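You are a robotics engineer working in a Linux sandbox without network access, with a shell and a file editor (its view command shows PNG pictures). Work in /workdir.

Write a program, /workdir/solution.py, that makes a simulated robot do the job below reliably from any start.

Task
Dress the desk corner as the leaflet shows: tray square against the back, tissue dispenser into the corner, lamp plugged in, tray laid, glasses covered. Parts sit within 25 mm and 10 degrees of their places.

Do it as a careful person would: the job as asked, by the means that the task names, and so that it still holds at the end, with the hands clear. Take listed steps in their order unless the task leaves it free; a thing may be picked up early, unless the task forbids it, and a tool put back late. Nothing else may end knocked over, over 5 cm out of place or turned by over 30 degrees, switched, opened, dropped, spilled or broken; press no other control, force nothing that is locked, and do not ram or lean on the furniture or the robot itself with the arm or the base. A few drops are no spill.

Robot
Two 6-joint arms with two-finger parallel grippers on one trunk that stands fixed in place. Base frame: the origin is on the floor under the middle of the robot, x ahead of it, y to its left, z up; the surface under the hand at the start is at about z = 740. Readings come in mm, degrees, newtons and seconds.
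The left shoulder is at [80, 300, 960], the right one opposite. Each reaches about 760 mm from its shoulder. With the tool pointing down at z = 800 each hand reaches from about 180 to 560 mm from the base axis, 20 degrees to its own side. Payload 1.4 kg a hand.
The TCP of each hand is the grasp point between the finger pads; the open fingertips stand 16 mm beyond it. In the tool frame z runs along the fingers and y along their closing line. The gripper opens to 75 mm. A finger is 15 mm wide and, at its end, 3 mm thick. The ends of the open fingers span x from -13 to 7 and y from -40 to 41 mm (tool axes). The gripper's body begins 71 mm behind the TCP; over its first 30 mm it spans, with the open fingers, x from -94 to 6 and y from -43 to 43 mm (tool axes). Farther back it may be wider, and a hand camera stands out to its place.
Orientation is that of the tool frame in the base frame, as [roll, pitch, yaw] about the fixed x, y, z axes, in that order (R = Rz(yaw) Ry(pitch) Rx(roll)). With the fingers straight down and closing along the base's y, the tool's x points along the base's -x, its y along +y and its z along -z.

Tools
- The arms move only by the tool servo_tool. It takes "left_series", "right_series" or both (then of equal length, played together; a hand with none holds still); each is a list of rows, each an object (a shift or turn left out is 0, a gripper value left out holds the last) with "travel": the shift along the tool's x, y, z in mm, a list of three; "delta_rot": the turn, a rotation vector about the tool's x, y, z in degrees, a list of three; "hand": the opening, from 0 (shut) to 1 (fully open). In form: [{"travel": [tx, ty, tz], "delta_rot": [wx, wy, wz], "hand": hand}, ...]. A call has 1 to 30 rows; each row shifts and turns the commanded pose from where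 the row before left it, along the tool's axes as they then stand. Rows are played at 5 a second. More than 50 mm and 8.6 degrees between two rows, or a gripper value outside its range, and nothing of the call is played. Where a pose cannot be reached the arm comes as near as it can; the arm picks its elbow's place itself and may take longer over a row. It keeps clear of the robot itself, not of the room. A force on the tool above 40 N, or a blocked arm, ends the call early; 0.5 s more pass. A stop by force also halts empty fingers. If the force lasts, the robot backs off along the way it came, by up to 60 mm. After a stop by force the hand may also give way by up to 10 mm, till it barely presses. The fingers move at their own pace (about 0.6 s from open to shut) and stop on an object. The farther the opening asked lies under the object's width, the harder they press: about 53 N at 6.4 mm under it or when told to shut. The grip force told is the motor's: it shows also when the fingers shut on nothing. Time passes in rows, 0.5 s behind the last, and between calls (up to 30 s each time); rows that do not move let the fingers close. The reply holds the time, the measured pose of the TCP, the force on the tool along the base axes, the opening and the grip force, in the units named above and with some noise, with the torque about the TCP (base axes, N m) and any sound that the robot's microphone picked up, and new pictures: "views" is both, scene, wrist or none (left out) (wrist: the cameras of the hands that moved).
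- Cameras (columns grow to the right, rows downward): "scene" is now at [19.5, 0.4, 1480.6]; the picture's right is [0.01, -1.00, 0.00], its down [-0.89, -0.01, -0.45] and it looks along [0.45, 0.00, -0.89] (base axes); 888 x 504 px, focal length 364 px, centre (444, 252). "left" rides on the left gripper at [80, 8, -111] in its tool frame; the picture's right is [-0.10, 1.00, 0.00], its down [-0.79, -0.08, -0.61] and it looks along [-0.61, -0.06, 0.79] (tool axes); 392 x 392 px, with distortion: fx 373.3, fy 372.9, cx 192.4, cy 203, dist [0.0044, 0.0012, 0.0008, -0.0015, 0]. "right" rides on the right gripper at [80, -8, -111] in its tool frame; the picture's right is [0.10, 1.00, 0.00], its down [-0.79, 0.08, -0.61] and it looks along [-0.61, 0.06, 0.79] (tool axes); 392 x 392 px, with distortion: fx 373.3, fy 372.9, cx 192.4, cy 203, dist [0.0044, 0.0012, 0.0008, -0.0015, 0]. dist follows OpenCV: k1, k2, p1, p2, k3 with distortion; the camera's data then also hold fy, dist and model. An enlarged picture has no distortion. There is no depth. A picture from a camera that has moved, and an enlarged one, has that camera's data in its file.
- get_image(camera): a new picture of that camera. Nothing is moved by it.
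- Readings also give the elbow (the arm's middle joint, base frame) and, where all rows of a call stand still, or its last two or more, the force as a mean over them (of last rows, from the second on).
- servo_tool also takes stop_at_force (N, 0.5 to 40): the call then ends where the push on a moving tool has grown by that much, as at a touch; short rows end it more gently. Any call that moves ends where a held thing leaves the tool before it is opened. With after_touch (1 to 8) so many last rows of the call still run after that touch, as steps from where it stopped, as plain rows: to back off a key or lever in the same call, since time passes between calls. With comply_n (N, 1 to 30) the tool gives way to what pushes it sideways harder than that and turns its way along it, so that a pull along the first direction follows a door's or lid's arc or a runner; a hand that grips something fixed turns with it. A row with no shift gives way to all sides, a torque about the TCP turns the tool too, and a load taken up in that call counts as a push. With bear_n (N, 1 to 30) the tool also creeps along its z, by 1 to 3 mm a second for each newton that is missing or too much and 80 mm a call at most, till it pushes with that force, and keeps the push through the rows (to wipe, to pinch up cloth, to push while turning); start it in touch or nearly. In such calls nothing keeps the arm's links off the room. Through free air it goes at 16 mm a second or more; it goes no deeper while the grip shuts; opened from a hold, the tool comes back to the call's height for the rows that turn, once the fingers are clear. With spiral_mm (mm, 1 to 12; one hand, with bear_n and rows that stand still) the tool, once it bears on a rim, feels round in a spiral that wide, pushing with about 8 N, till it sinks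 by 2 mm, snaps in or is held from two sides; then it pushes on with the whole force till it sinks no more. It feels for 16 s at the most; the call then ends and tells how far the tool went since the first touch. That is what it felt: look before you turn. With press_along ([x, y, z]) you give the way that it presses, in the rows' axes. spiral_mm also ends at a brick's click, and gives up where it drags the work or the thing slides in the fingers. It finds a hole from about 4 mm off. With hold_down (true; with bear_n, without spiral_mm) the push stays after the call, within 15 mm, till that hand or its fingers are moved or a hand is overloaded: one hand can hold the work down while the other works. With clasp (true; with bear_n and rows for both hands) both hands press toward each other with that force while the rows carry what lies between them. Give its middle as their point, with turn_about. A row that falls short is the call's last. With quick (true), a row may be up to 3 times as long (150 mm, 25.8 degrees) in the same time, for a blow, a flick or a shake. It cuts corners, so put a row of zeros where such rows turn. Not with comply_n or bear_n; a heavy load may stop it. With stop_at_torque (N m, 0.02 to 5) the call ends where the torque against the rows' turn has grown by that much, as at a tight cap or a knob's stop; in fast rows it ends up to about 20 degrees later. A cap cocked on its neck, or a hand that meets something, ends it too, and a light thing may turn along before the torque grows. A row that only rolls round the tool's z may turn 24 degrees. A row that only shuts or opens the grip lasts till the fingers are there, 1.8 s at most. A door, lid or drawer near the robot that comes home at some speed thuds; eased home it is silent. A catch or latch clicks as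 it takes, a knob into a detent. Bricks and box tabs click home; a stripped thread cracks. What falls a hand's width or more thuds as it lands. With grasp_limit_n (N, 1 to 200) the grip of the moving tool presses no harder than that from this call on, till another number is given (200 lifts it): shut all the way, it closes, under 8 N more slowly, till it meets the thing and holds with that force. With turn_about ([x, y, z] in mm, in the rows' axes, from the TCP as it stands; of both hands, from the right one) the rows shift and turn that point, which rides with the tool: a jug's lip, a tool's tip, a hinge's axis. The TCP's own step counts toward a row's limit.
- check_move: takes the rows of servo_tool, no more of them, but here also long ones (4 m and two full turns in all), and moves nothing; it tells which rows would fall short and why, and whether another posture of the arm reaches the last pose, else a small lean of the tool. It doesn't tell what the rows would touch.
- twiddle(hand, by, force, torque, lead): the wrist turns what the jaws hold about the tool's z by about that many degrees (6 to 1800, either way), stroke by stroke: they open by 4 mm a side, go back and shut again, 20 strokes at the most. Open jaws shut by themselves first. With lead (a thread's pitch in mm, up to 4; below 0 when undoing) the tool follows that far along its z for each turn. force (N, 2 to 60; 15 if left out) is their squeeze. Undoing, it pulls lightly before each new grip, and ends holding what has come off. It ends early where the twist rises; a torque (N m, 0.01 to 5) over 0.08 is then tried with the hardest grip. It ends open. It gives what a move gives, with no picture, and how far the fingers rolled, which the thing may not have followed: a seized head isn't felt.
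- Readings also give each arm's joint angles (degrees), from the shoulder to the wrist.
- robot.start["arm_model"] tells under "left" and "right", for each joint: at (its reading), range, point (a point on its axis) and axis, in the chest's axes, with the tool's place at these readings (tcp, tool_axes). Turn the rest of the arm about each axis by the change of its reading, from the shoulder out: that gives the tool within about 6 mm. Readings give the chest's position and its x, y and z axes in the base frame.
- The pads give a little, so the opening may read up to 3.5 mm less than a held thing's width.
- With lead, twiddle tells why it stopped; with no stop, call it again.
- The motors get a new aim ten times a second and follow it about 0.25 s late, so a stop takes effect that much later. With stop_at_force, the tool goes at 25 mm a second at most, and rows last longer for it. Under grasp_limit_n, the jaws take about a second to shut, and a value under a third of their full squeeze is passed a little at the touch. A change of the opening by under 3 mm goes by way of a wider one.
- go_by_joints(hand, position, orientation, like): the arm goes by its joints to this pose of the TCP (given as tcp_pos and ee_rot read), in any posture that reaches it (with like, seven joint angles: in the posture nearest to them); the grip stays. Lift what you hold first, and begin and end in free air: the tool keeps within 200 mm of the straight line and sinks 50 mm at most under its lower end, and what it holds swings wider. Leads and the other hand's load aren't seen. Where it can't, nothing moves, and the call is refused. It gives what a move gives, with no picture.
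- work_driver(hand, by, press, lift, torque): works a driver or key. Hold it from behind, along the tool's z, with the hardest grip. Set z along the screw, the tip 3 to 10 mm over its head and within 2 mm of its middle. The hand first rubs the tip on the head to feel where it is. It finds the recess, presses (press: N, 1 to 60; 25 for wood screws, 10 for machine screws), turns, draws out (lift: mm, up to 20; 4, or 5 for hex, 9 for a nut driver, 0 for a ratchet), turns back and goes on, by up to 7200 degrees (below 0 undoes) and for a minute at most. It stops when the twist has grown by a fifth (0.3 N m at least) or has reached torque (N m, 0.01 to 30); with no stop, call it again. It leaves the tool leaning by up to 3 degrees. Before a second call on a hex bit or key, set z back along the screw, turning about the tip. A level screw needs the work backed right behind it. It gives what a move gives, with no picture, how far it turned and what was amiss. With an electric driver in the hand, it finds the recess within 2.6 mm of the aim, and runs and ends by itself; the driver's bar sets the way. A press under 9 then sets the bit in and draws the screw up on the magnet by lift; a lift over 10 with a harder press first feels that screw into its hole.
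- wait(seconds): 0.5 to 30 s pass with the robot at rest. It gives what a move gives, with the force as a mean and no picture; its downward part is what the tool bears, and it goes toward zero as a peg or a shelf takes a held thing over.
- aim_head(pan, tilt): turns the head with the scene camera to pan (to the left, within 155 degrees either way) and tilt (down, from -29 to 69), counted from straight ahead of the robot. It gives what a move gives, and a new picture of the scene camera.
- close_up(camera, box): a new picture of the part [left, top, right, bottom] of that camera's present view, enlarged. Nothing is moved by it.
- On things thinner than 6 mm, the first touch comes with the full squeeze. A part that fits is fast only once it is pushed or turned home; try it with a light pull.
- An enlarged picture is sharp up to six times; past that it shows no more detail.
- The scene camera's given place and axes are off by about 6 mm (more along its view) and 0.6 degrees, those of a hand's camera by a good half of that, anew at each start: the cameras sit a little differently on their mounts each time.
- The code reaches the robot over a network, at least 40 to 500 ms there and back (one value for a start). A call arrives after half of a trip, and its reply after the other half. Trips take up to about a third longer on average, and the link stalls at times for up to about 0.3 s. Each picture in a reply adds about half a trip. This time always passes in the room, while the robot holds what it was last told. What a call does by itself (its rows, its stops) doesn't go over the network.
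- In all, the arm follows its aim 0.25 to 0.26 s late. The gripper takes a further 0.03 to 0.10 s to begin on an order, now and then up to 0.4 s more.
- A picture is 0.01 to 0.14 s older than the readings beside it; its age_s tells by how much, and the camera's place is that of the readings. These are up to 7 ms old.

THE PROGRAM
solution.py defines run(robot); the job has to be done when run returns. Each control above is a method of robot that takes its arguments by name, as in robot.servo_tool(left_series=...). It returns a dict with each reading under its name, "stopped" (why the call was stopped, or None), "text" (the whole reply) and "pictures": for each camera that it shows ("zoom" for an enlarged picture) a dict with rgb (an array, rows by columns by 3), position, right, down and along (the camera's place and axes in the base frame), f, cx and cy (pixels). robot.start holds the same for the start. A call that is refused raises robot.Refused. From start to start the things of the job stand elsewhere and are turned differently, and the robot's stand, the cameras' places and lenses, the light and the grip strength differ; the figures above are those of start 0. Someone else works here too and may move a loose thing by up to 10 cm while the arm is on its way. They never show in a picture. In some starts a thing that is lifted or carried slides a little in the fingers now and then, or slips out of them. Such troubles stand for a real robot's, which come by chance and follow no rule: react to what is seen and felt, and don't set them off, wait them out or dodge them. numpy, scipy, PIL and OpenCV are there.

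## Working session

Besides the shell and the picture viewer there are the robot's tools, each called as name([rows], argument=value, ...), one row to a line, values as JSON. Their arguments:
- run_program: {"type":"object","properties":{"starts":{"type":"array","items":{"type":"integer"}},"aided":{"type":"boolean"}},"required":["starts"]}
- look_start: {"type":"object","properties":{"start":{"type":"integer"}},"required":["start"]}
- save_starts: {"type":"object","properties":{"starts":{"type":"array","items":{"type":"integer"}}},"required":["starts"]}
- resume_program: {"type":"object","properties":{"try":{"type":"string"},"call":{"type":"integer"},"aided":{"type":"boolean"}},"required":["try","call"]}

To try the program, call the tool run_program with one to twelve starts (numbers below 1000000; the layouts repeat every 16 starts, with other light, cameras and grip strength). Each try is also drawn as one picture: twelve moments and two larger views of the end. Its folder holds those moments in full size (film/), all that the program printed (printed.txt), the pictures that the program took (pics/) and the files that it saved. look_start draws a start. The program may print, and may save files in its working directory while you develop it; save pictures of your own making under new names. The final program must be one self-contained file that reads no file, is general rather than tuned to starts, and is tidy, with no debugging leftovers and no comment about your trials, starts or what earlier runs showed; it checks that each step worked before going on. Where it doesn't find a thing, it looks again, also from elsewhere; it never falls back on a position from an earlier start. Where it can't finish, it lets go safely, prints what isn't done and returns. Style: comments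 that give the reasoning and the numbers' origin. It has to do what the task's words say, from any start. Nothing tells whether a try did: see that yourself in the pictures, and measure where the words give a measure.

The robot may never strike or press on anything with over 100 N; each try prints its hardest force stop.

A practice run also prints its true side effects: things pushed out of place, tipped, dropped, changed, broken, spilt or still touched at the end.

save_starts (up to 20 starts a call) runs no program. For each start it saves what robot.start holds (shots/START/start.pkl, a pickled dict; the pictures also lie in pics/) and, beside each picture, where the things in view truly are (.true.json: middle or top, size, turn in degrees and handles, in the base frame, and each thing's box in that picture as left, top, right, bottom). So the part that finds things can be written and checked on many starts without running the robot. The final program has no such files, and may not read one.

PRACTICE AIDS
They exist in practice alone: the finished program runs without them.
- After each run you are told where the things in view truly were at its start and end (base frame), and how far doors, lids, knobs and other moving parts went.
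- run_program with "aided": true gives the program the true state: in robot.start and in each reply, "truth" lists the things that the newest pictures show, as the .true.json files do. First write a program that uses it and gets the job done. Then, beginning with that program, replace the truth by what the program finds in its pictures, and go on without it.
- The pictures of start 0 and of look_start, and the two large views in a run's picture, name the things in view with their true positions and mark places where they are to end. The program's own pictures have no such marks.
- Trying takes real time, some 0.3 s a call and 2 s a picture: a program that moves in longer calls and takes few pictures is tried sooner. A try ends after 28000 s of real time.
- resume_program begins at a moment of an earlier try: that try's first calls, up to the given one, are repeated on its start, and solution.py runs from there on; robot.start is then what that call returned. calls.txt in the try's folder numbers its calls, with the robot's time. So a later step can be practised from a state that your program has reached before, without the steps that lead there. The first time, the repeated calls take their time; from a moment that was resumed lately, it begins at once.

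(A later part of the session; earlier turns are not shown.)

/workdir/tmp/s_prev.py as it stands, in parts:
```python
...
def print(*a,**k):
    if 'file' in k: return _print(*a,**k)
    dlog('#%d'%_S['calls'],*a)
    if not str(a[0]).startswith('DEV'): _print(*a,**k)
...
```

View /workdir/runs/058_start2009/film.png

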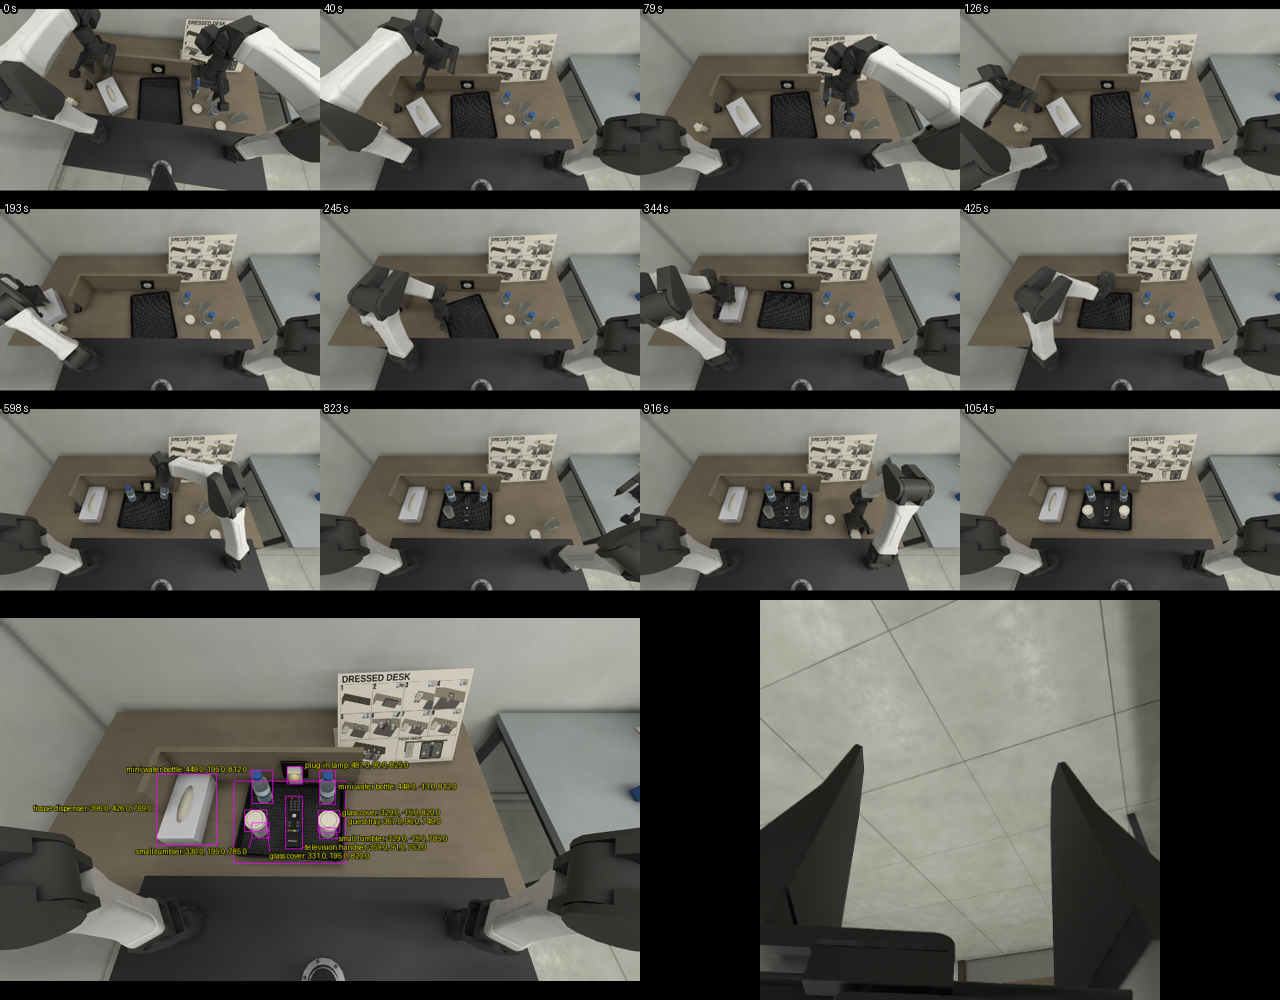

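```bash
cd /workdir; wc -l src/*; grep -n "tray" src/h_task.py | head -100
```

```text
   194 src/a_geometry.py
   300 src/b_vision.py
   263 src/c_things.py
   124 src/d_kinematics.py
   252 src/e_arm.py
   298 src/f_desk.py
   223 src/g_plan.py
   553 src/h_task.py
  2207 total
90:        self.steps = [Step("the tray", [desk.tray], corner, -133.5, 0, 0),
390:    def slide_tray(self, step):
391:        desk, tray = self.desk, self.desk.tray
397:            costs = grasp_costs(arm, tray, tray.grasps, way, desk.solids(tray))[0]
398:            for grasp, cost in zip(tray.grasps, costs.T):
405:            raise Trouble("no rim of the tray can be reached")
407:        print("DEV slide", arm.side, count, tray.grasps.index(grasp), grasp.T[:3, 3])
408:        self.take(arm, tray, grasp)
409:        moved = np.cumsum(np.r_[0, norm(np.diff(apply(way, tray.skin), axis=0)).max(1)])[:count]
412:            arm.carry(place, 8, Tray.DRAG * unit((place - tray.T)[:3, 3]), np.zeros(3))
414:            print("DEV tray", (tray.T - place)[:2, 3], twist_of(inv(arm.T) @ tray.T @ inv(arm.hold))[2:] * (1, 57, 57, 57), _terr(tray))
418:            print("DEV tray", (tray.T - place)[:2, 3], _terr(tray))
428:        if things[0] is desk.tray:
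429:            return self.slide_tray(step)
433:        for other in desk.known(desk.corner, desk.leaflet, desk.tray, *placed):
```

```bash
cd /workdir; cat src/h_task.py
```

```text
# ---------------------------------------------------------------------------
# The job
# ---------------------------------------------------------------------------
class Step:
    """A place on the leaflet, in the corner's frame, and the things that can fill it."""

    def __init__(self, name, things, corner, x, y, z, on=None):
        self.name, self.things, self.home, self.on = name, things, corner.T @ shift(x, y, z), on
        self.rounds, self.tries, self.accepted = 0, 0, False  # rounds: moves of any kind; tries: those into the place
        for thing in things:
            thing.homes.append(self.home)

    def goal(self):
        under = self.on and self.on.filled_by(1)
        return shift(*(under.T - self.on.home)[:2, 3]) @ self.home if under else self.home

    def filled_by(self, share):
        """The thing that sits here within this share of the task's 25 mm and 10 degrees."""
        for thing in self.things:
            if thing.T is not None:
                off = inv(self.goal()) @ thing.T
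                turned = abs(wrap(yaw_of(off), thing.period)) if thing.period else 0
                if norm(off[:3, 3]) < share * thing.allowance and max(turned, tilt_of(off)) < share * 10 * DEG:
                    return thing
        return None

    def done(self):
        """Well inside the limits is wanted; once it was, or after three tries, inside them will do."""
        thing = self.filled_by(0.85 if self.accepted or self.tries >= 3 else 0.4)
        self.accepted = thing is not None and (thing.snapped or not isinstance(thing, Lamp))
        return self.accepted


class Plug:
    """The held lamp at the socket; a depth counts from where the pins' tips meet the socket's face."""

    def __init__(self, arm, home):
        self.arm, self.home = arm, home

    def at(self, depth):
        return self.home @ shift(min(depth, Lamp.PINS) - Lamp.PINS)

    def hand_at(self, depth, offsets=np.eye(4)):
        return self.at(depth) @ offsets @ inv(self.arm.hold)

    @property
    def depth(self):
        return apply(inv(self.at(0)) @ self.arm.held.T, Lamp.TIPS)[0] - Lamp.TIPS[0]

    def press(self, force, depth):
        self.arm.carry(self.at(depth), 1.5, force * self.home[:3, 0] + Lamp.weight * UP, Lamp.TIPS)
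        print("DEV tips", apply(inv(self.at(0)) @ self.arm.held.T, Lamp.TIPS) - Lamp.TIPS, force, _terr(self.arm.held))

    def enters(self):
        """Under a light push the pins go in by 7 mm or so, where they meet the contacts."""
        for force in (2.5, 5, 8):
            self.press(force, max(self.depth, 0))
        return self.depth > 4.5

    def feels_for_holes(self):
        """Slide the tips over the face in a spiral, wider upward where the sight is less sure."""
        self.press(3, self.depth)
        t = np.linspace(0, 1, 60)
        offsets = shift(0, 4 * t * np.sin(7 * math.pi * t), 6 * t * np.cos(7 * math.pi * t))
        self.arm.follow(self.arm.postures(self.hand_at(self.depth, offsets), 2)[0], 2)
        return self.enters()

    def rock(self):
        """Keep up the push and circle by 1.5 degrees about the tips, which frees pins that jam askew."""
        t = np.linspace(0, 1, 40)
        swell = 1.5 * DEG * np.sin(math.pi * t)
        turns = turn(1, swell * np.cos(4 * math.pi * t)) @ turn(2, swell * np.sin(4 * math.pi * t))
        poses = self.hand_at(self.depth + 1, shift(*Lamp.TIPS) @ turns @ shift(*-Lamp.TIPS))
        self.arm.follow(self.arm.postures(poses, 2)[0], GENTLE)


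class Job:
    def __init__(self, robot):
        self.robot, self.desk = robot, Desk(robot)
        self.arms, self.steps, self.finished = [Arm(robot, side) for side in SIDES], [], False
        self.looks_left, self.chance = 120, np.random.default_rng(0)  # for seeking lost things

    def list_steps(self):
        """The leaflet's steps in its order; the places were measured on its plan of the desk."""
        desk, corner, floor = self.desk, self.desk.corner, Tray.FLOOR
        sides = (("left", 105), ("right", -105))
        glasses = [Step(f"the {side} tumbler", desk.tumblers, corner, -180, y, floor) for side, y in sides]
        self.steps = [Step("the tray", [desk.tray], corner, -133.5, 0, 0),
                      Step("the tissue dispenser", [desk.dispenser], corner, -114, 336, 0),
                      Step("the lamp", [desk.lamp], corner, -23.5, 0, 53.5),
                      *[Step(f"the {side} bottle", desk.bottles, corner, -64, y, floor) for side, y in sides],
                      Step("the remote", [desk.remote], corner, -149, 0, floor), *glasses,
                      *[Step(f"the {side} cover", desk.covers, corner, -180, y, floor + Cover.SEAT, glass)
                        for (side, y), glass in zip(sides, glasses)]]

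    # -- getting about ------------------------------------------------------
    def go(self, arm, T):
        self.park(*[other for other in self.arms if other is not arm])
        arm.follow(plan_route(arm, T, self.desk.solids(arm.held)), STEADY if arm.held else BRISK)

    def park(self, *arms):
        for arm in arms:
            if not arm.is_parked:
                goal = tool_at(arm.side, arm.parked) @ arm.error(arm.parked)
                arm.follow(plan_route(arm, goal, self.desk.solids(arm.held)), BRISK)
                arm.reset_aim(arm.parked)

    def look(self, arm, wanted=None):
        """Glance with the hand camera; unless a board hides it, the wanted thing has to be where expected."""
        view, sightings = self.desk.glance(arm)
        if wanted in sightings and sightings[wanted].gone:
            wanted.lose()
            self.desk.seek([view], [wanted], 5)
            raise Trouble(f"the {wanted.name} is not where it was")
        view.doubt = np.array([2, 2, 2, 0.3 * DEG, 0.3 * DEG, 0.3 * DEG])  # how well hand views agree
        return view

    def vantages(self, arm, radii, turns, cants):
        """Poses high over the desk, from which the hand camera looks down."""
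        choices = grid(range(-60, 61, 20), radii, (950, 1010), turns, (-15, 0, 15, 30), cants)
        if self.desk.leaflet.T is None:  # it is the one thing that stands this high, at the back of the desk
            choices = choices[choices[:, 1] <= 330]
        poses = from_polar(arm.side, choices * (DEG, 1, 1, DEG, DEG, DEG))
        poses = poses[joints_for(arm.side, poses)[1] > 0]
        q, slack = arm.postures(poses)
        return poses[(slack > 4 * DEG) & (arm.clearance(q, OPEN, self.desk.solids()) > 30)]

    def shown_from(self, arm, poses, points):
        """For each pose, how well the hand camera would show each point between and above the fingers."""
        shown, hulls = [], self.desk.hulls()
        for camera in poses @ arm.mount:
            right, down, ahead = apply(inv(camera), points).T
            seen = (np.abs(right) < 0.42 * ahead) & (down > -0.45 * ahead) & (down < 0.02 * ahead)
            seen[seen] = in_sight(camera[:3, 3], points[seen], hulls, -3)
            shown.append(seen * np.minimum(420 / norm(points - camera[:3, 3]), 1) ** 5)  # farther off, they blur
        return np.array(shown)

    def tour(self, points, worth, count):
        """Bring a hand, look after look, to where it shows most of the points' present worth."""
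        # Only a hand that is turned or canted brings its camera far enough to see down behind the boards.
        poses = [self.vantages(arm, (230, 300, 400, 470, 530), (-100, -60, 0, 60, 100), (-25, 0, 25))
                 for arm in self.arms]
        shown = np.vstack([self.shown_from(arm, own, points) for arm, own in zip(self.arms, poses)])
        options = [(arm, T) for arm, own in zip(self.arms, poses) for T in own]
        shown *= self.chance.uniform(0.6, 1, (len(shown), 1))  # so that no tour repeats one that was in vain
        eyes, unseen = (np.vstack(poses) @ self.arms[0].mount)[:, :3, 3], np.ones(len(points))
        for _ in range(count):
            k = (shown @ (worth * unseen) * [1 if arm.is_parked else 1.5 for arm, _ in options]).argmax()
            unseen *= 1 - 0.9 * shown[k]
            shown *= np.minimum(norm(eyes - eyes[k]) / 100, 1)[:, None]  # a look from near by would tell little new
            self.go(*options[k])
            yield options[k][0]

    def get_bearings(self, arm, marks):
        """Learn the arm's errors from three far-apart views of these points of known things."""
        poses = self.vantages(arm, (250, 330, 410), (-50, 0, 50), [0])
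        merit, q = np.sqrt(self.shown_from(arm, poses, marks).sum(1)), arm.postures(poses)[0]
        for _ in range(3):
            k = merit.argmax()
            self.go(arm, poses[k])
            self.look(arm)
            merit *= np.minimum(norm(q - q[k]) / (70 * DEG), 1)

    def find_corner_by_hand(self):
        """Without the head camera: spot the socket, then learn both arms' errors and its true place together.

        The corner is taken to be where it was spotted, and each arm's foot to be off instead.  As
        the feet stand where they should on the whole, their mean error is then the corner's.
        """
        desk = self.desk
        sockets = grid(range(400, 801, 50), range(-300, 401, 50), [DESK_Z + 85])
        for first in self.tour(sockets, np.exp(-(norm(sockets - sockets.mean(0)) / 250) ** 2), 8):
            desk.spot_corner(first)
            if desk.corner.T is not None:
                break
        else:
            raise Trouble("the socket is not in sight")
        arms = sorted(self.arms, key=lambda arm: arm is not first)
        first.loosen_foot(np.array([30, 30, 3 * DEG]))
        arms[1].loosen_foot(FOOT_SIZES)
        self.look(first)
        for count in (1, 2):
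            self.get_bearings(arms[count - 1], apply(desk.corner.T, Corner.samples[:, :3]))
            back = inv(twist(np.mean([twist_of(arm.foot_error) for arm in arms[:count]], 0)))
            desk.corner.T = back @ desk.corner.T
            for arm in arms[:count]:
                arm.foot_error = back @ arm.foot_error
            print("DEV corner", desk.corner.T[:3, 3], yaw_of(desk.corner.T) / DEG, twist_of(back)[[0, 1, 5]] * (1, 1, 57))

    def hunt(self, wanted, looks=24):
        """Look for things with the hand cameras, first where they were and where the head camera can't see.

        One picture shows little and may deceive, so all are judged together till they bear out each thing.
        """
        desk, views = self.desk, []
        places = np.vstack([desk.places(30, 20) + z * UP for z in (15, 110)])
        odds = np.where(in_sight(HEAD, places, desk.hulls()) & (desk.scene_pose is not None), 0.03, 1)
        for thing in wanted:
            if thing.lost_at is not None:  # it may have been moved by 100 mm
                odds *= 1 + 30 * np.exp(-(norm((places - thing.lost_at)[:, :2]) / 100) ** 2)
        behind = apply(inv(desk.corner.T), places)[:, 0]
        if desk.leaflet in wanted:  # it stands farther back than the board, the others seldom do
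            odds = 1.0 * (behind > 50)
        else:
            odds *= np.exp(-np.maximum(behind, 0) / 100)
        worth = odds.copy()
        for arm in self.tour(places, worth, min(looks, self.looks_left)):
            self.looks_left -= 1
            views.append(self.look(arm))
            wanted = desk.seek(views, wanted, 5)
            if not wanted:
                return
            if any(thing.T is None for thing in wanted):
                worth[:] = odds
            else:
                worth[:] = gaps([solid for t in wanted for solid in t.solids_at(t.T)], places[:, None], 0) < 20

    def inspect(self, things):
        """See with the hand cameras whether these things are where they are believed to be."""
        for thing in things:
            thing.doubt = max(thing.doubt, 2)
        tops = [apply(thing.T, thing.skin[thing.skin[:, 2] == thing.skin[:, 2].max()]) for thing in things]
        points, owners = np.vstack(tops), np.repeat(things, [len(top) for top in tops])
        worth, misses = np.concatenate([np.full(len(top), 1 / len(top)) for top in tops]), Counter()
        for arm in self.tour(points, worth, 2 + len(things)):
            for thing, sighting in self.desk.glance(arm)[1].items():
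                misses[thing] += thing in things and sighting.gone and sighting.visible > 0.4
                if misses[thing] >= 2:  # from one side the light may deceive
                    thing.lose()
            worth *= [thing.T is not None and thing.doubt > 1 for thing in owners]
            if not worth.any():
                return

    # -- taking and leaving -------------------------------------------------
    def take(self, arm, thing, grasp, turned=0.0):
        swing, arm.grasp = turn(2, turned) @ grasp.swing, grasp
        in_thing = swing @ grasp.T
        arm.grip(grasp.opening)
        T = thing.T @ in_thing
        self.go(arm, plan_approach(arm, T, apply(T, PINCH), self.desk.solids(thing)))
        self.look(arm, thing)
        # A second look from close by, with the fingers not yet round it.
        T = thing.T @ in_thing
        arm.reach(between(arm.T, T, 3)[1])
        self.look(arm, thing)
        T = thing.T @ in_thing
        arm.reach(T, 8)
        arm.settle(T)
        miss = twist_of(inv(arm.T) @ T)
        if norm(miss[:3]) > 5:
            raise Trouble(f"the fingers met something on the way to the {thing.name}")
        arm.grip(0 if grasp.opening > grasp.size else OPEN, thing.squeeze)
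        print("DEV took", thing.name, arm.width, miss[:3])
        if not grasp.fits(arm.width):
            raise Trouble(f"the {thing.name} was not caught")
        # The pads centre it and square it; what is left of the miss lies in their plane.
        thing.T = thing.T @ swing
        arm.held = thing
        arm.hold = arm.first_hold = twist(miss * (1, 0, 1, 0, 1, 0)) @ inv(grasp.T)

    def leave(self, arm, T):
        """Let go of the load, which rests in the pose T, and draw back."""
        thing, grasp = arm.held, arm.grasp
        arm.relax()
        arm.held, thing.T, thing.doubt = None, T, 3
        arm.grip(grasp.opening)
        arm.reach(plan_approach(arm, arm.T, apply(arm.T, PINCH), self.desk.solids(thing)), 10)
        self.look(arm)

    def stand(self, arm, height):
        self.leave(arm, standing(*arm.held.T[:2, 3], height, yaw_of(arm.held.T)))

    def lower(self, arm, place, height):
        """From this height over the place, bring the load down till it rests there."""
        above = shift(0, 0, height) @ place
        arm.carry(above)
        arm.settle(above @ inv(arm.hold))
        arm.carry(place, 3)
        arm.carry(place, push=-1.5 * UP)
        print("DEV put", arm.held.name, twist_of(inv(place) @ arm.held.T) * (1, 1, 1, 57, 57, 57))
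        if arm.held.T[2, 3] - place[2, 3] > 4:  # it may only have sunk in the fingers
            self.look(arm)
        return arm.held.T[2, 3] - place[2, 3] < 5

    def set_down(self, arm, place):
        self.go(arm, shift(0, 0, LIFT) @ place @ inv(arm.hold))
        self.look(arm)
        if not self.lower(arm, place, 7):
            self.desk.uneven.append(place)
            raise Trouble(f"something lies under the {arm.held.name}")

    def transfer(self, move, step=None):
        arm, thing, desk = move.arm, move.thing, self.desk
        print("DEV move", arm.side, thing.name, round(move.cost, 1), move.place[:3, 3], move.final, thing.grasps.index(move.grasp))
        self.take(arm, thing, move.grasp, move.take_turn)
        taken = thing.T
        arm.carry(shift(0, 0, LIFT) @ taken, 8)
        self.look(arm)
        if norm(apply(arm.hold @ inv(arm.first_hold), PINCH) - PINCH) > 14:
            self.lower(arm, taken, 2)  # having slid so far down in the fingers, it would be lost on the way
            return self.stand(arm, taken[2, 3])
        if move.final:
            step.tries += 1
        if move.final and thing is desk.lamp:
            return self.insert_pins(arm, step.goal())
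        if move.final and step.on:
            return self.cover(arm, move.place, step)
        if move.final and thing is desk.dispenser:
            # It comes down clear of both boards and is then slid against them.
            into_corner = desk.corner.T[:3, :3] @ (1, 1, 0)
            self.set_down(arm, shift(*-14 * into_corner) @ move.place)
            arm.carry(move.place, 3, 0.7 * into_corner)
            arm.carry(move.place, push=2.5 * into_corner - UP)
        else:
            self.set_down(arm, move.place)
        self.stand(arm, move.place[2, 3])

    def insert_pins(self, arm, home):
        """Line the lamp's pins up by sight and feed them in till the socket holds it."""
        plug = Plug(arm, home)
        self.go(arm, plug.hand_at(-45))
        self.look(arm)
        for _ in range(3):
            for gap in (14, 5):
                arm.carry(plug.at(-gap))
                self.look(arm)
            arm.settle(plug.hand_at(-3), 0.5)
            self.look(arm)
            plug.press(0, 0)
            if plug.enters() or plug.feels_for_holes():
                break
        else:
            raise Trouble("the lamp's pins did not find their holes")
        for force in (12, 15):  # more would bend this leaning hand's soft wrist away
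            if force == 12 or plug.depth < 8:
                self.attempt(plug.press, force, plug.depth + 1)
        plug.press(0, plug.depth)
        self.leave(arm, plug.at(Lamp.PINS if arm.held.snapped else plug.depth))

    def press_home(self, step):
        """Take the lamp anew with a nearly level hand, and rock it in until it is heard to snap."""
        lamp, solids = self.desk.lamp, self.desk.solids(self.desk.lamp)
        arm = min(self.arms, key=lambda arm: grasp_costs(arm, lamp, [lamp.LEVEL], lamp.T[None], solids)[0].min())
        self.take(arm, lamp, lamp.LEVEL)
        self.look(arm)
        plug = Plug(arm, step.goal())
        for force in (8, 12, 14, 16, 18, 20, 22):  # the contacts give way at 14 to 18 N
            if not lamp.snapped:
                plug.press(force, plug.depth + 1)
            if not lamp.snapped and force >= 12:
                plug.rock()
        plug.press(0, plug.depth)
        self.leave(arm, plug.at(Lamp.PINS if lamp.snapped else plug.depth))

    def cover(self, arm, place, step):
        """The cover has 2.5 mm of play on the glass, so it is lined up by sight from just above."""
        def seat():
            return shift(*(step.goal() - place)[:3, 3]) @ place

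        self.go(arm, shift(0, 0, LIFT) @ seat() @ inv(arm.hold))
        self.look(arm)
        for _ in range(3):
            arm.carry(shift(0, 0, 24) @ seat())
            self.look(arm)
            arm.settle(shift(0, 0, 22) @ seat() @ inv(arm.hold))
            self.look(arm)
            if self.lower(arm, seat(), 20):
                return self.stand(arm, place[2, 3])
        raise Trouble("the cover does not go over the glass")

    def boxes_in(self, solids, thing):
        """Whether these solids would touch the thing, or leave no good grasp of it."""
        gap = gaps(solids, apply(thing.T[None], thing.skin), 0)[0]
        if not 10 < gap < FAR:
            return gap < FAR
        now, then = [min(take_costs(arm, thing, self.desk.solids(thing) + more)[0].min() for arm in self.arms)
                     for more in ([], solids)]
        return then > now + 4

    def move_aside(self, thing, keep_out=()):
        wanted = [solid for step in self.steps[1:] if thing not in step.things
                  for solid in step.things[0].solids_at(step.home)]
        move = plan_move(self.desk, self.arms, thing, [], [*keep_out, *wanted])
        if move is None:
            raise Trouble(f"the {thing.name} is in the way and can't be moved")
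        self.transfer(move)

    def slide_tray(self, step):
        desk, tray = self.desk, self.desk.tray
        way, blockers = plan_slide(desk)
        if blockers:
            return self.move_aside(blockers[0], [Tray.bulk.at(T) for T in way])
        options = []
        for arm in self.arms:
            costs = grasp_costs(arm, tray, tray.grasps, way, desk.solids(tray))[0]
            for grasp, cost in zip(tray.grasps, costs.T):
                count = np.r_[cost, np.inf].argmax()  # how far along the way this grasp can follow
                if count > 3:
                    from_front = apply(inv(desk.corner.T) @ way[-1] @ grasp.T, PINCH)[0] < -240
                    merit = count + (4 + 2 * from_front) * (count == len(way)) - cost[0] - cost[:count].mean()
                    options.append((merit, arm, grasp, count))
        if not options:
            raise Trouble("no rim of the tray can be reached")
        _, arm, grasp, count = max(options, key=lambda option: option[0])
        print("DEV slide", arm.side, count, tray.grasps.index(grasp), grasp.T[:3, 3])
        self.take(arm, tray, grasp)
        moved = np.cumsum(np.r_[0, norm(np.diff(apply(way, tray.skin), axis=0)).max(1)])[:count]
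        for leg in np.unique(moved // 50):  # after each 50 mm, see how it has slewed in the grip
            place = way[:count][moved // 50 == leg][-1]
            arm.carry(place, 8, Tray.DRAG * unit((place - tray.T)[:3, 3]), np.zeros(3))
            self.look(arm)
            print("DEV tray", (tray.T - place)[:2, 3], twist_of(inv(arm.T) @ tray.T @ inv(arm.hold))[2:] * (1, 57, 57, 57), _terr(tray))
        if count == len(way):
            step.tries += 1
            arm.carry(way[-1], push=4.5 * desk.corner.T[:3, 0], point=np.zeros(3))  # the board squares it
            print("DEV tray", (tray.T - place)[:2, 3], _terr(tray))
        self.stand(arm, DESK_Z)

    # -- the whole ------------------------------------------------------------
    def work_on(self, step):
        desk = self.desk
        placed = [other.filled_by(0.85) for other in self.steps if other is not step]
        things = [thing for thing in step.things if thing not in placed]
        if all(thing.T is None for thing in things):
            raise Trouble(f"{step.name} can't be found")
        if things[0] is desk.tray:
            return self.slide_tray(step)
        if things[0] is desk.lamp and step.filled_by(1):
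            return self.press_home(step)
        goal = step.goal()
        for other in desk.known(desk.corner, desk.leaflet, desk.tray, *placed):
            if other not in things and self.boxes_in(things[0].solids_at(goal), other):
                return self.move_aside(other)
        goals = [goal, goal @ turn(2, math.pi)] if things[0].period == math.pi else [goal]
        moves = [plan_move(desk, self.arms, thing, goals) for thing in things if thing.T is not None]
        move = min(filter(None, moves), key=lambda move: move.cost, default=None)
        if move is None:
            raise Trouble(f"no way was found to bring {step.name}")
        self.transfer(move, step)

    def put_away(self, arm):
        """Stand the load at the nearest free place that the grasp allows."""
        thing = arm.held
        if not thing.lifted:
            return self.stand(arm, DESK_Z)
        if thing is self.desk.lamp and norm((thing.T - thing.homes[0])[:3, 3]) < 30:  # its pins may be in the socket
            plug = Plug(arm, thing.homes[0])
            if plug.depth < 8:
                arm.carry(plug.at(-14))
            if plug.depth >= 8:  # the socket holds it
                return self.leave(arm, plug.at(plug.depth))
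        self.attempt(arm.carry, shift(0, 0, 20) @ thing.T)
        places, costs = stopovers(self.desk, thing, [])
        more, turns = grasp_costs(arm, thing, [arm.grasp], places, self.desk.solids(thing), 30 * DEG)
        k = (costs + more[:, 0]).argmin()
        self.set_down(arm, places[k] @ turn(2, turns[k, 0]))
        self.stand(arm, places[k, 2, 3])

    def let_down(self, arm):
        """The last resort: straight down till the load bears on something; there it is given up."""
        drop = arm.held.T[2, 3] - DESK_Z
        arm.forget_load()
        arm.reach(shift(0, 0, -drop) @ arm.T, GENTLE, stop_at_force=8)

    def draw_back(self, arm):
        if not arm.is_parked:
            arm.relax()
            arm.grip(arm.grasp.opening if arm.grasp else OPEN)
            arm.reach(plan_approach(arm, arm.T, apply(arm.T, PINCH), self.desk.solids()), 10)

    def attempt(self, action, *arguments):
        """Returns whether the action went through."""
        try:
            action(*arguments)
            return True
        except (Trouble, ValueError, self.robot.Refused) as trouble:  # ValueError: a fit or plan had nothing to go on
            print(trouble)
            return False

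    def recover(self):
        """Empty the hands and draw them back from whatever they were at."""
        for arm in self.arms:
            clear = False
            arm.mishaps[arm.grasp] += not arm.is_parked
            for way_out in (self.put_away, self.put_away, self.let_down):
                if arm.held and not arm.grasp.fits(arm.width):
                    arm.forget_load()
                if arm.held:
                    clear = self.attempt(way_out, arm) and way_out == self.put_away
            if not clear:
                self.attempt(self.draw_back, arm)

    def prepare(self):
        for arm in self.arms:  # the hands start over a desk of which nothing is known, so they rise before they swing
            arm.follow(np.linspace(arm.q, np.r_[arm.q[0], arm.parked[1:]], 12), BRISK)
            arm.reset_aim(arm.parked)
            arm.calibrate_mount()
        if "head pan, tilt" in self.robot.start:  # else the scene camera is one far off in the room
            self.desk.find_corner()
        if self.desk.corner.T is None:
            self.find_corner_by_hand()
        self.list_steps()

    def survey(self, things):
        """Look over the desk; without the head camera, over these things only."""
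        self.park(*self.arms)
        if self.desk.scene_pose is not None:
            self.desk.survey()
        elif things:
            self.inspect(things)
            self.park(*self.arms)

    def open_steps(self):
        return [step for step in self.steps if not step.done()]

    def next_move(self):
        """Look over the desk and make one move toward the first step that isn't done."""
        desk = self.desk
        loose = desk.known(desk.corner, desk.leaflet)
        self.survey([thing for thing in loose if thing.doubt > 1 or not self.open_steps()])
        steps = self.open_steps()
        self.finished = not steps or steps[0].rounds >= 10
        if not self.finished:
            steps[0].rounds += 1
            if desk.missing():  # all of them, lest a load is set on one
                self.hunt(desk.missing())
            self.work_on(steps[0])

    def work(self):
        desk = self.desk
        for arm in self.arms if desk.scene_pose is not None else ():
            marks = np.vstack([apply(thing.T, thing.skin[::3]) for thing in desk.known(desk.leaflet)])
            if not self.attempt(self.get_bearings, arm, marks):
                self.recover()
        if desk.leaflet.T is None and not self.attempt(self.hunt, [desk.leaflet], 10):
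            self.recover()
        troubles = 0
        while not self.finished and troubles < 20:
            if not self.attempt(self.next_move):
                troubles += 1
                self.recover()


def run(robot):
    job = Job(robot)
    if not job.attempt(job.prepare):
        print("Not done: the whole job")
        return
    job.work()
    left = [step.name for step in job.open_steps()]
    print("Not done: " + ", ".join(left) if left else "The desk corner is dressed.")
```

```bash
cd /workdir; python3 - <<'E'
from PIL import Image
import glob
fs=sorted(glob.glob('runs/058_start2009/film/*.png'))
ims=[Image.open(f) for f in fs]
print(ims[0].size)
sel=[5,6,7,8,9,11]
W,H=ims[0].size
out=Image.new('RGB',(3*600,2*450))
for i,k in enumerate(sel):
    c=ims[k].crop((int(W*0.2),int(H*0.3),int(W*0.65),int(H*0.8))).resize((600,450),Image.LANCZOS)
    out.paste(c,((i%3)*600,(i//3)*450))
out.save('tmp/a.png')
E
sed -n 1,140p src/c_things.py; cat src/g_plan.py | sed -n 150,223p
```

```text
(640, 400)


# ---------------------------------------------------------------------------
# The things.  Sizes were measured in calibrated close-ups; each frame stands on the thing's foot.
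# ---------------------------------------------------------------------------
DESK_Z = 740.0
DESK_AREA = (-370, 350, -660, 778)  # x and y ranges of the desk top, from the foot of the socket
ROBOT_BODY = box(-300, 162, -430, 430, 600, 860)
HEAD = np.array([20.0, 0, 1480])  # about where the head camera is
OPEN = 75.0
PINCH = np.array([1.0, 0, 8])  # the middle of the fingers' ends, in the tool frame
LEANS = (-24, -12, 0, 12, 24, 36, 46)  # beyond this the hand camera comes down to the fingertips' height


def disc(r, z):
    return np.vstack([ring(r, z, ANY, 8), ring(r / 2, z, ANY, 4)])


class Grasp:
    """A way to hold a thing: the tool's pose in the thing's frame, and what the fingers do."""

    def __init__(self, point, heading, lean, size, opening, penalty=0.0, final=True, cant=0, skew=0):
        T = hand_pose(*point, heading * DEG, lean * DEG, cant * DEG) @ shift(*-PINCH)
        tips = apply(T, [(x, y, z) for x, z in ((6.5, 15.5), (-12, 8)) for y in (-opening / 2, opening / 2)])
        self.T = shift(0, 0, max(2.5 - tips[:, 2].min(), 0)) @ T  # the fingertips stay off the desk
        # Jaws that come at the thing askew swing it round the grip as they shut.
        self.skew, self.swing = skew, shift(*point) @ turn(2, skew * DEG) @ inv(shift(*point))
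        self.size, self.opening = size, opening  # the opening that it holds at, and that it comes with
        self.penalty, self.final = penalty + (lean / 60) ** 2, final  # final: fit for the last move

    def fits(self, width):
        return -6 < width - self.size < 4  # the pads give by up to 3.5 mm


class Thing:
    """Something on the desk: how it looks, its bulk, and where it is believed to be."""

    period = 2 * math.pi  # the turn after which it looks the same; 0 if it is round
    step, yaws, inset = 4, [0], 0  # a search tries places so far apart, these turns, so far from the desk's edge
    variants = [np.eye(4)]  # changes of pose that the colours can hardly tell apart
    anchors = PALE, [(0, 0, 0)]  # a telling colour and points of one height that have it, to narrow the search
    enough = 1.3  # so much of it has to show, summed over the pictures, to be sure of it
    mimics = ()  # kinds of things of which a part looks like it
    allowance = 25  # mm that it may be off its place
    squeeze, weight, lifted = 30, 1.0, True  # the grip's force and its weight in newtons; whether it is carried
    # How far it may shift and turn in a grip: ahead, along the closing line, up; then about these.
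    play = (3, 0.5, 3, 0.5 * DEG, 4 * DEG, 0.7 * DEG)
    slips = grid(range(0, 36, 7), range(-27, 28, 9))  # tried where that doesn't fit: mm sunk, degrees swung

    def __init__(self):
        self.T, self.doubt, self.homes = None, 0.0, []  # homes: the poses in which it may belong
        self.lost_at, self.snapped = None, False  # snapped: it was heard to snap into its place
        self.skin = np.vstack([solid.skin() for solid in self.solids])
        self.reach = norm(self.skin[:, :2]).max()

    def lose(self):
        self.lost_at, self.T = self.T[:3, 3], None

    def solids_at(self, T):
        return [solid.at(T) for solid in self.solids]

    def hulls(self):
        return [solid.hull.at(self.T) for solid in self.solids]

    def guess(self, T, doubt, hulls):
        """It stands flat, so only its place and, unless it is round, its turn are in doubt."""
        return Guess(T, [doubt, doubt, 0.2, 0, 0, doubt / self.reach if self.period else 0], self.outline, hulls)


class Corner(Thing):
    """The back board and the side board; the origin is on the desk under the socket."""

    name, anchors = "desk corner", (PALE, [(-9.5, 0, 84.5)])
    variants = turn(2, np.arange(-8, 9, 4) * DEG)
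    FACE = shift(-9.5, 0, 84.5) @ turn(1, -90 * DEG)  # on the socket's face, z out of it
    solids = [box(0, 20, -210, 410, 0, 165.4), box(-140, 20, 390, 410, 0, 165.4), box(-9.5, 0, -41.5, 41.5, 43, 126)]
    samples = np.vstack([spots(apply(FACE, ring(20, 0, ANY, 12)[:, :3]), PALE, 1),
                         spots(apply(FACE, ring(34, 0, ANY, 12)[:, :3]), BLACK, 1),
                         spots(grid([0], (-60, 60), (60, 83, 106)), WOOD, 1)])

    def outline(self, eye):
        h = 165.4
        holes = [placed(shift(12), ring(3.7, 0, DARK, 10))] + [placed(shift(-8, y), ring(2.9, 0, DARK, 10))
                                                               for y in (-9.5, 9.5)]
        E = np.vstack([line((0, -210, h), (0, 390, h), (1, 0, 0), BRIGHT, 40),
                       line((0, -210, 0), (0, 390, 0), (0, 0, 1), DARK, 20),
                       line((0, -210, 0), (0, -210, h), (0, 1, 0), DARK, 14),
                       line((-140, 390, h), (0, 390, h), (0, 1, 0), BRIGHT, 12),
                       line((-140, 390, 0), (0, 390, 0), (0, 1, 0), DARK, 6),
                       placed(self.FACE, np.vstack([ring(25.6, 0, BRIGHT)] + holes)),
                       block((-9.5, -41.1, 43.4), (0, 41.1, 125.6), 1, eye, DARK, norm(eye) / 60)])
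        return E[in_sight(eye, E[:, :3], [solid.hull for solid in self.solids], -2)]


class Leaflet(Thing):
    """An A3 sheet that leans back on a stand."""

    name, anchors = "leaflet", (PALE, [(-24, y, 138) for y in (-70, 0, 70)])
    step, yaws, inset = 7, np.arange(-30, 31, 3) * DEG, 120  # it faces the reader
    variants, enough = shift(0, np.arange(-140, 141, 28)), 0.9  # against the pale wall its sides hardly show
    FACE = shift(-24, 0, 138) @ turn(1, -58.6 * DEG)
    solids = [Solid(160, 210, -8, 0, T=FACE), box(-20, 97, -210, 210, 0, 135), box(-75, -20, -210, 210, 0, 45)]
    MARGIN = apply(FACE, rounded(140, 202, 0, 0, ANY, 40)[:, :3])
    samples = np.vstack([spots(MARGIN, PALE, 0.6), spots(MARGIN, WOOD, -0.6),
                         spots(grid([-115], range(-200, 201, 40), [0]), PALE, -0.7),
                         spots(apply(FACE, grid((-140, -115), (-224, 224), [0])), PALE, -0.7)])

    def outline(self, eye):
        return placed(self.FACE, rounded(148.5, 210, 0, 0, BRIGHT, 15))


class Tray(Thing):
    name, period, anchors = "tray", math.pi, (BLACK, [(0, 0, 3)])
    step, yaws, enough = 8, np.arange(0, 180, 4) * DEG, 0.9
    FLOOR = 4.0
    bulk = Solid(133.5, 164, 0, 18, 24)
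    solids = ([box(x - 7, x + 7, -156, 156, 0, 18, 6) for x in (-126.5, 126.5)]
              + [box(-126, 126, y - 7, y + 7, 0, 18, 6) for y in (-157, 157)])
    # Too large to lift by one rim, it is slid by it.  From a rim's middle it slews least.
    # The grip is high, on the lip: lower down, the sloping wall would cant the hand.
    squeeze, lifted, play = 25, False, (3, 1, 0.3, 0, 0, 3 * DEG)
    DRAG = 1.3  # its friction on the desk, in newtons
    grasps = [Grasp(apply(turn(2, side * 90 * DEG), ((129, 159.5)[side % 2], along, 16.5)), side * 90 + heading, lean,
                    11.5, 36, (along / 90) ** 2)
              for side in range(4) for along in (0, -45, 45, -90, 90) for heading in (-90, 90) for lean in LEANS[:-1]]
    samples = np.vstack([spots(rounded(124, 155, 20, 15, ANY, 45), BLACK, 1),
                         spots(rounded(146, 177, 30, 17, ANY, 45), BLACK, -1)])

    def hulls(self):
        return [Solid(125, 156, 0, 1, 24).hull.at(self.T)] + super().hulls()

    def outline(self, eye):
        E = rounded(130, 160.5, 20.5, 14.5, DARK, 12)  # the middle of its round lip
        out = unit(np.cross(E[:, 3:6], eye - E[:, :3]))
        E[:, :3] -= 3.5 * out * np.sign((out * E[:, 6:9]).sum(1))[:, None]
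        return E


class Dispenser(Thing):
    name, period, anchors = "tissue dispenser", math.pi, (PALE, [(0, 0, 58)])
    if not free.any():
        raise Trouble(f"there is no free place for the {thing.name}")
    cost = shortfall(gap, FAR, 15) + norm((poses - thing.T)[:, :2, 3]) / 300 + (poses[:, 2, 3] > DESK_Z)
    return poses[free], cost[free]


class Move:
    """One arm takes a thing with a grasp and sets it down; the turns are those of a round thing."""

    def __init__(self, cost, arm, thing, grasp, take_turn, place, final):
        self.cost, self.arm, self.thing, self.grasp = cost, arm, thing, grasp
        self.take_turn, self.place, self.final = take_turn, place, final


def plan_move(desk, arms, thing, goals, keep_out=()):
    """The first move of the cheapest way to a goal, or aside if there are no goals; None if there is no way.

    Where no grasp suits both ends, the thing is set down on the way and taken anew, by either hand.
    """
    def best_move(arm, chosen, places, costs, turns, final):
        total = takes[arm][0][chosen] + costs
        k, g = np.unravel_index(total.argmin(), total.shape)
        return Move(total[k, g], arm, thing, thing.grasps[chosen[g]], takes[arm][1][chosen[g]],
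                    places[k] @ turn(2, turns[k, g]), final)

    hop, solids = 5.0, desk.solids(thing)  # hop: the cost of setting it down once more
    takes, arrivals, moves = {arm: take_costs(arm, thing, solids) for arm in arms}, {}, []
    for arm in arms if goals else ():
        costs, turns = grasp_costs(arm, thing, thing.grasps, np.array(goals), solids)
        costs[:, [not grasp.final for grasp in thing.grasps]] = np.inf
        arrivals[arm] = costs.min(0)
        moves.append(best_move(arm, np.arange(len(thing.grasps)), goals, costs, turns, True))
    if min([move.cost for move in moves], default=np.inf) > hop + 2:
        (places, extra), tables = stopovers(desk, thing, list(keep_out)), {}
        for arm in arms:
            penalties = [grasp.penalty for grasp in thing.grasps]
            rankings = [takes[arm][0], arrivals.get(arm, penalties), penalties]
            useful = np.unique([np.argsort(ranking)[:5] for ranking in rankings])
            tables[arm] = useful, *grasp_costs(arm, thing, [thing.grasps[g] for g in useful], places, solids, 30 * DEG)
        if goals:  # add what it costs to get on from each stopover, by one move or by two
            once = np.min([(costs + arrivals[arm][useful]).min(1) for arm, (useful, costs, _) in tables.items()], 0)
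            twice = np.min([(costs + (costs + (extra + once + hop)[:, None]).min(0)).min(1)
                            for _, costs, _ in tables.values()], 0)
            extra = extra + np.minimum(once, twice) + hop
        moves += [best_move(arm, useful, places, costs + extra[:, None], turns, False)
                  for arm, (useful, costs, turns) in tables.items()]
    return min((move for move in moves if move.cost < np.inf), key=lambda move: move.cost, default=None)


def plan_slide(desk):
    """Poses along which the tray can slide home, turning close by the back board, and what is in its way."""
    tray, corner = desk.tray, desk.corner.T
    start = inv(corner) @ tray.T
    (x, y), yaw = start[:2, 3], yaw_of(start)
    rim = rounded(133.5, 164, 24, 9, ANY, 15)[:, :3]
    beside = [t for t in desk.known(tray, desk.corner) if desk.floor(t.T[None, :3, 3])[0] == DESK_Z and t.T[2, 3] < 760]
    t, ways = np.linspace(0, 1, 31), []
    for turned in [a for a in (wrap(-yaw, math.pi) + k * math.pi for k in (-1, 0, 1)) if abs(a) < 115 * DEG]:
        for swerve in (0, -20, 20, -45, 45, -75, 75):
            yaws = yaw + turned * np.clip((t - 0.1) / 0.7, 0, 1)
            ys = np.interp(t, (0, 0.1, 0.35, 0.6, 0.85), (y, y, y / 2 + swerve, y / 2 + swerve, 0))
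            # It keeps 15 mm from the board while it turns, as it slews a little in the grip.
            limit = -apply(turn(2, yaws), rim)[..., 0].max(1) - np.interp(t, (0, 0.1, 0.85, 1), (0, 15, 15, 0))
            xs = np.minimum(np.interp(t, (0.1, 0.85), (x, -133.5)), limit)
            xs[0] = x
            poses = corner @ standing(xs, ys, 0, yaws)
            rims = apply(poses, rim)
            found = {thing: gaps(thing.solids_at(thing.T), rims, 0) for thing in beside}
            blockers = [thing for thing, gap in found.items() if gap.min() < min(10, gap[0] - 2)]
            cost = (10 * len(blockers) + sum(shortfall(gap.min(), 25, 10) for thing, gap in found.items()
                                             if thing not in blockers)
                    + 3 * (desk.dispenser in blockers) + abs(swerve) / 30 + abs(turned))
            ways.append((cost, poses, blockers))
    return min(ways, key=lambda way: way[0])[1:]
```

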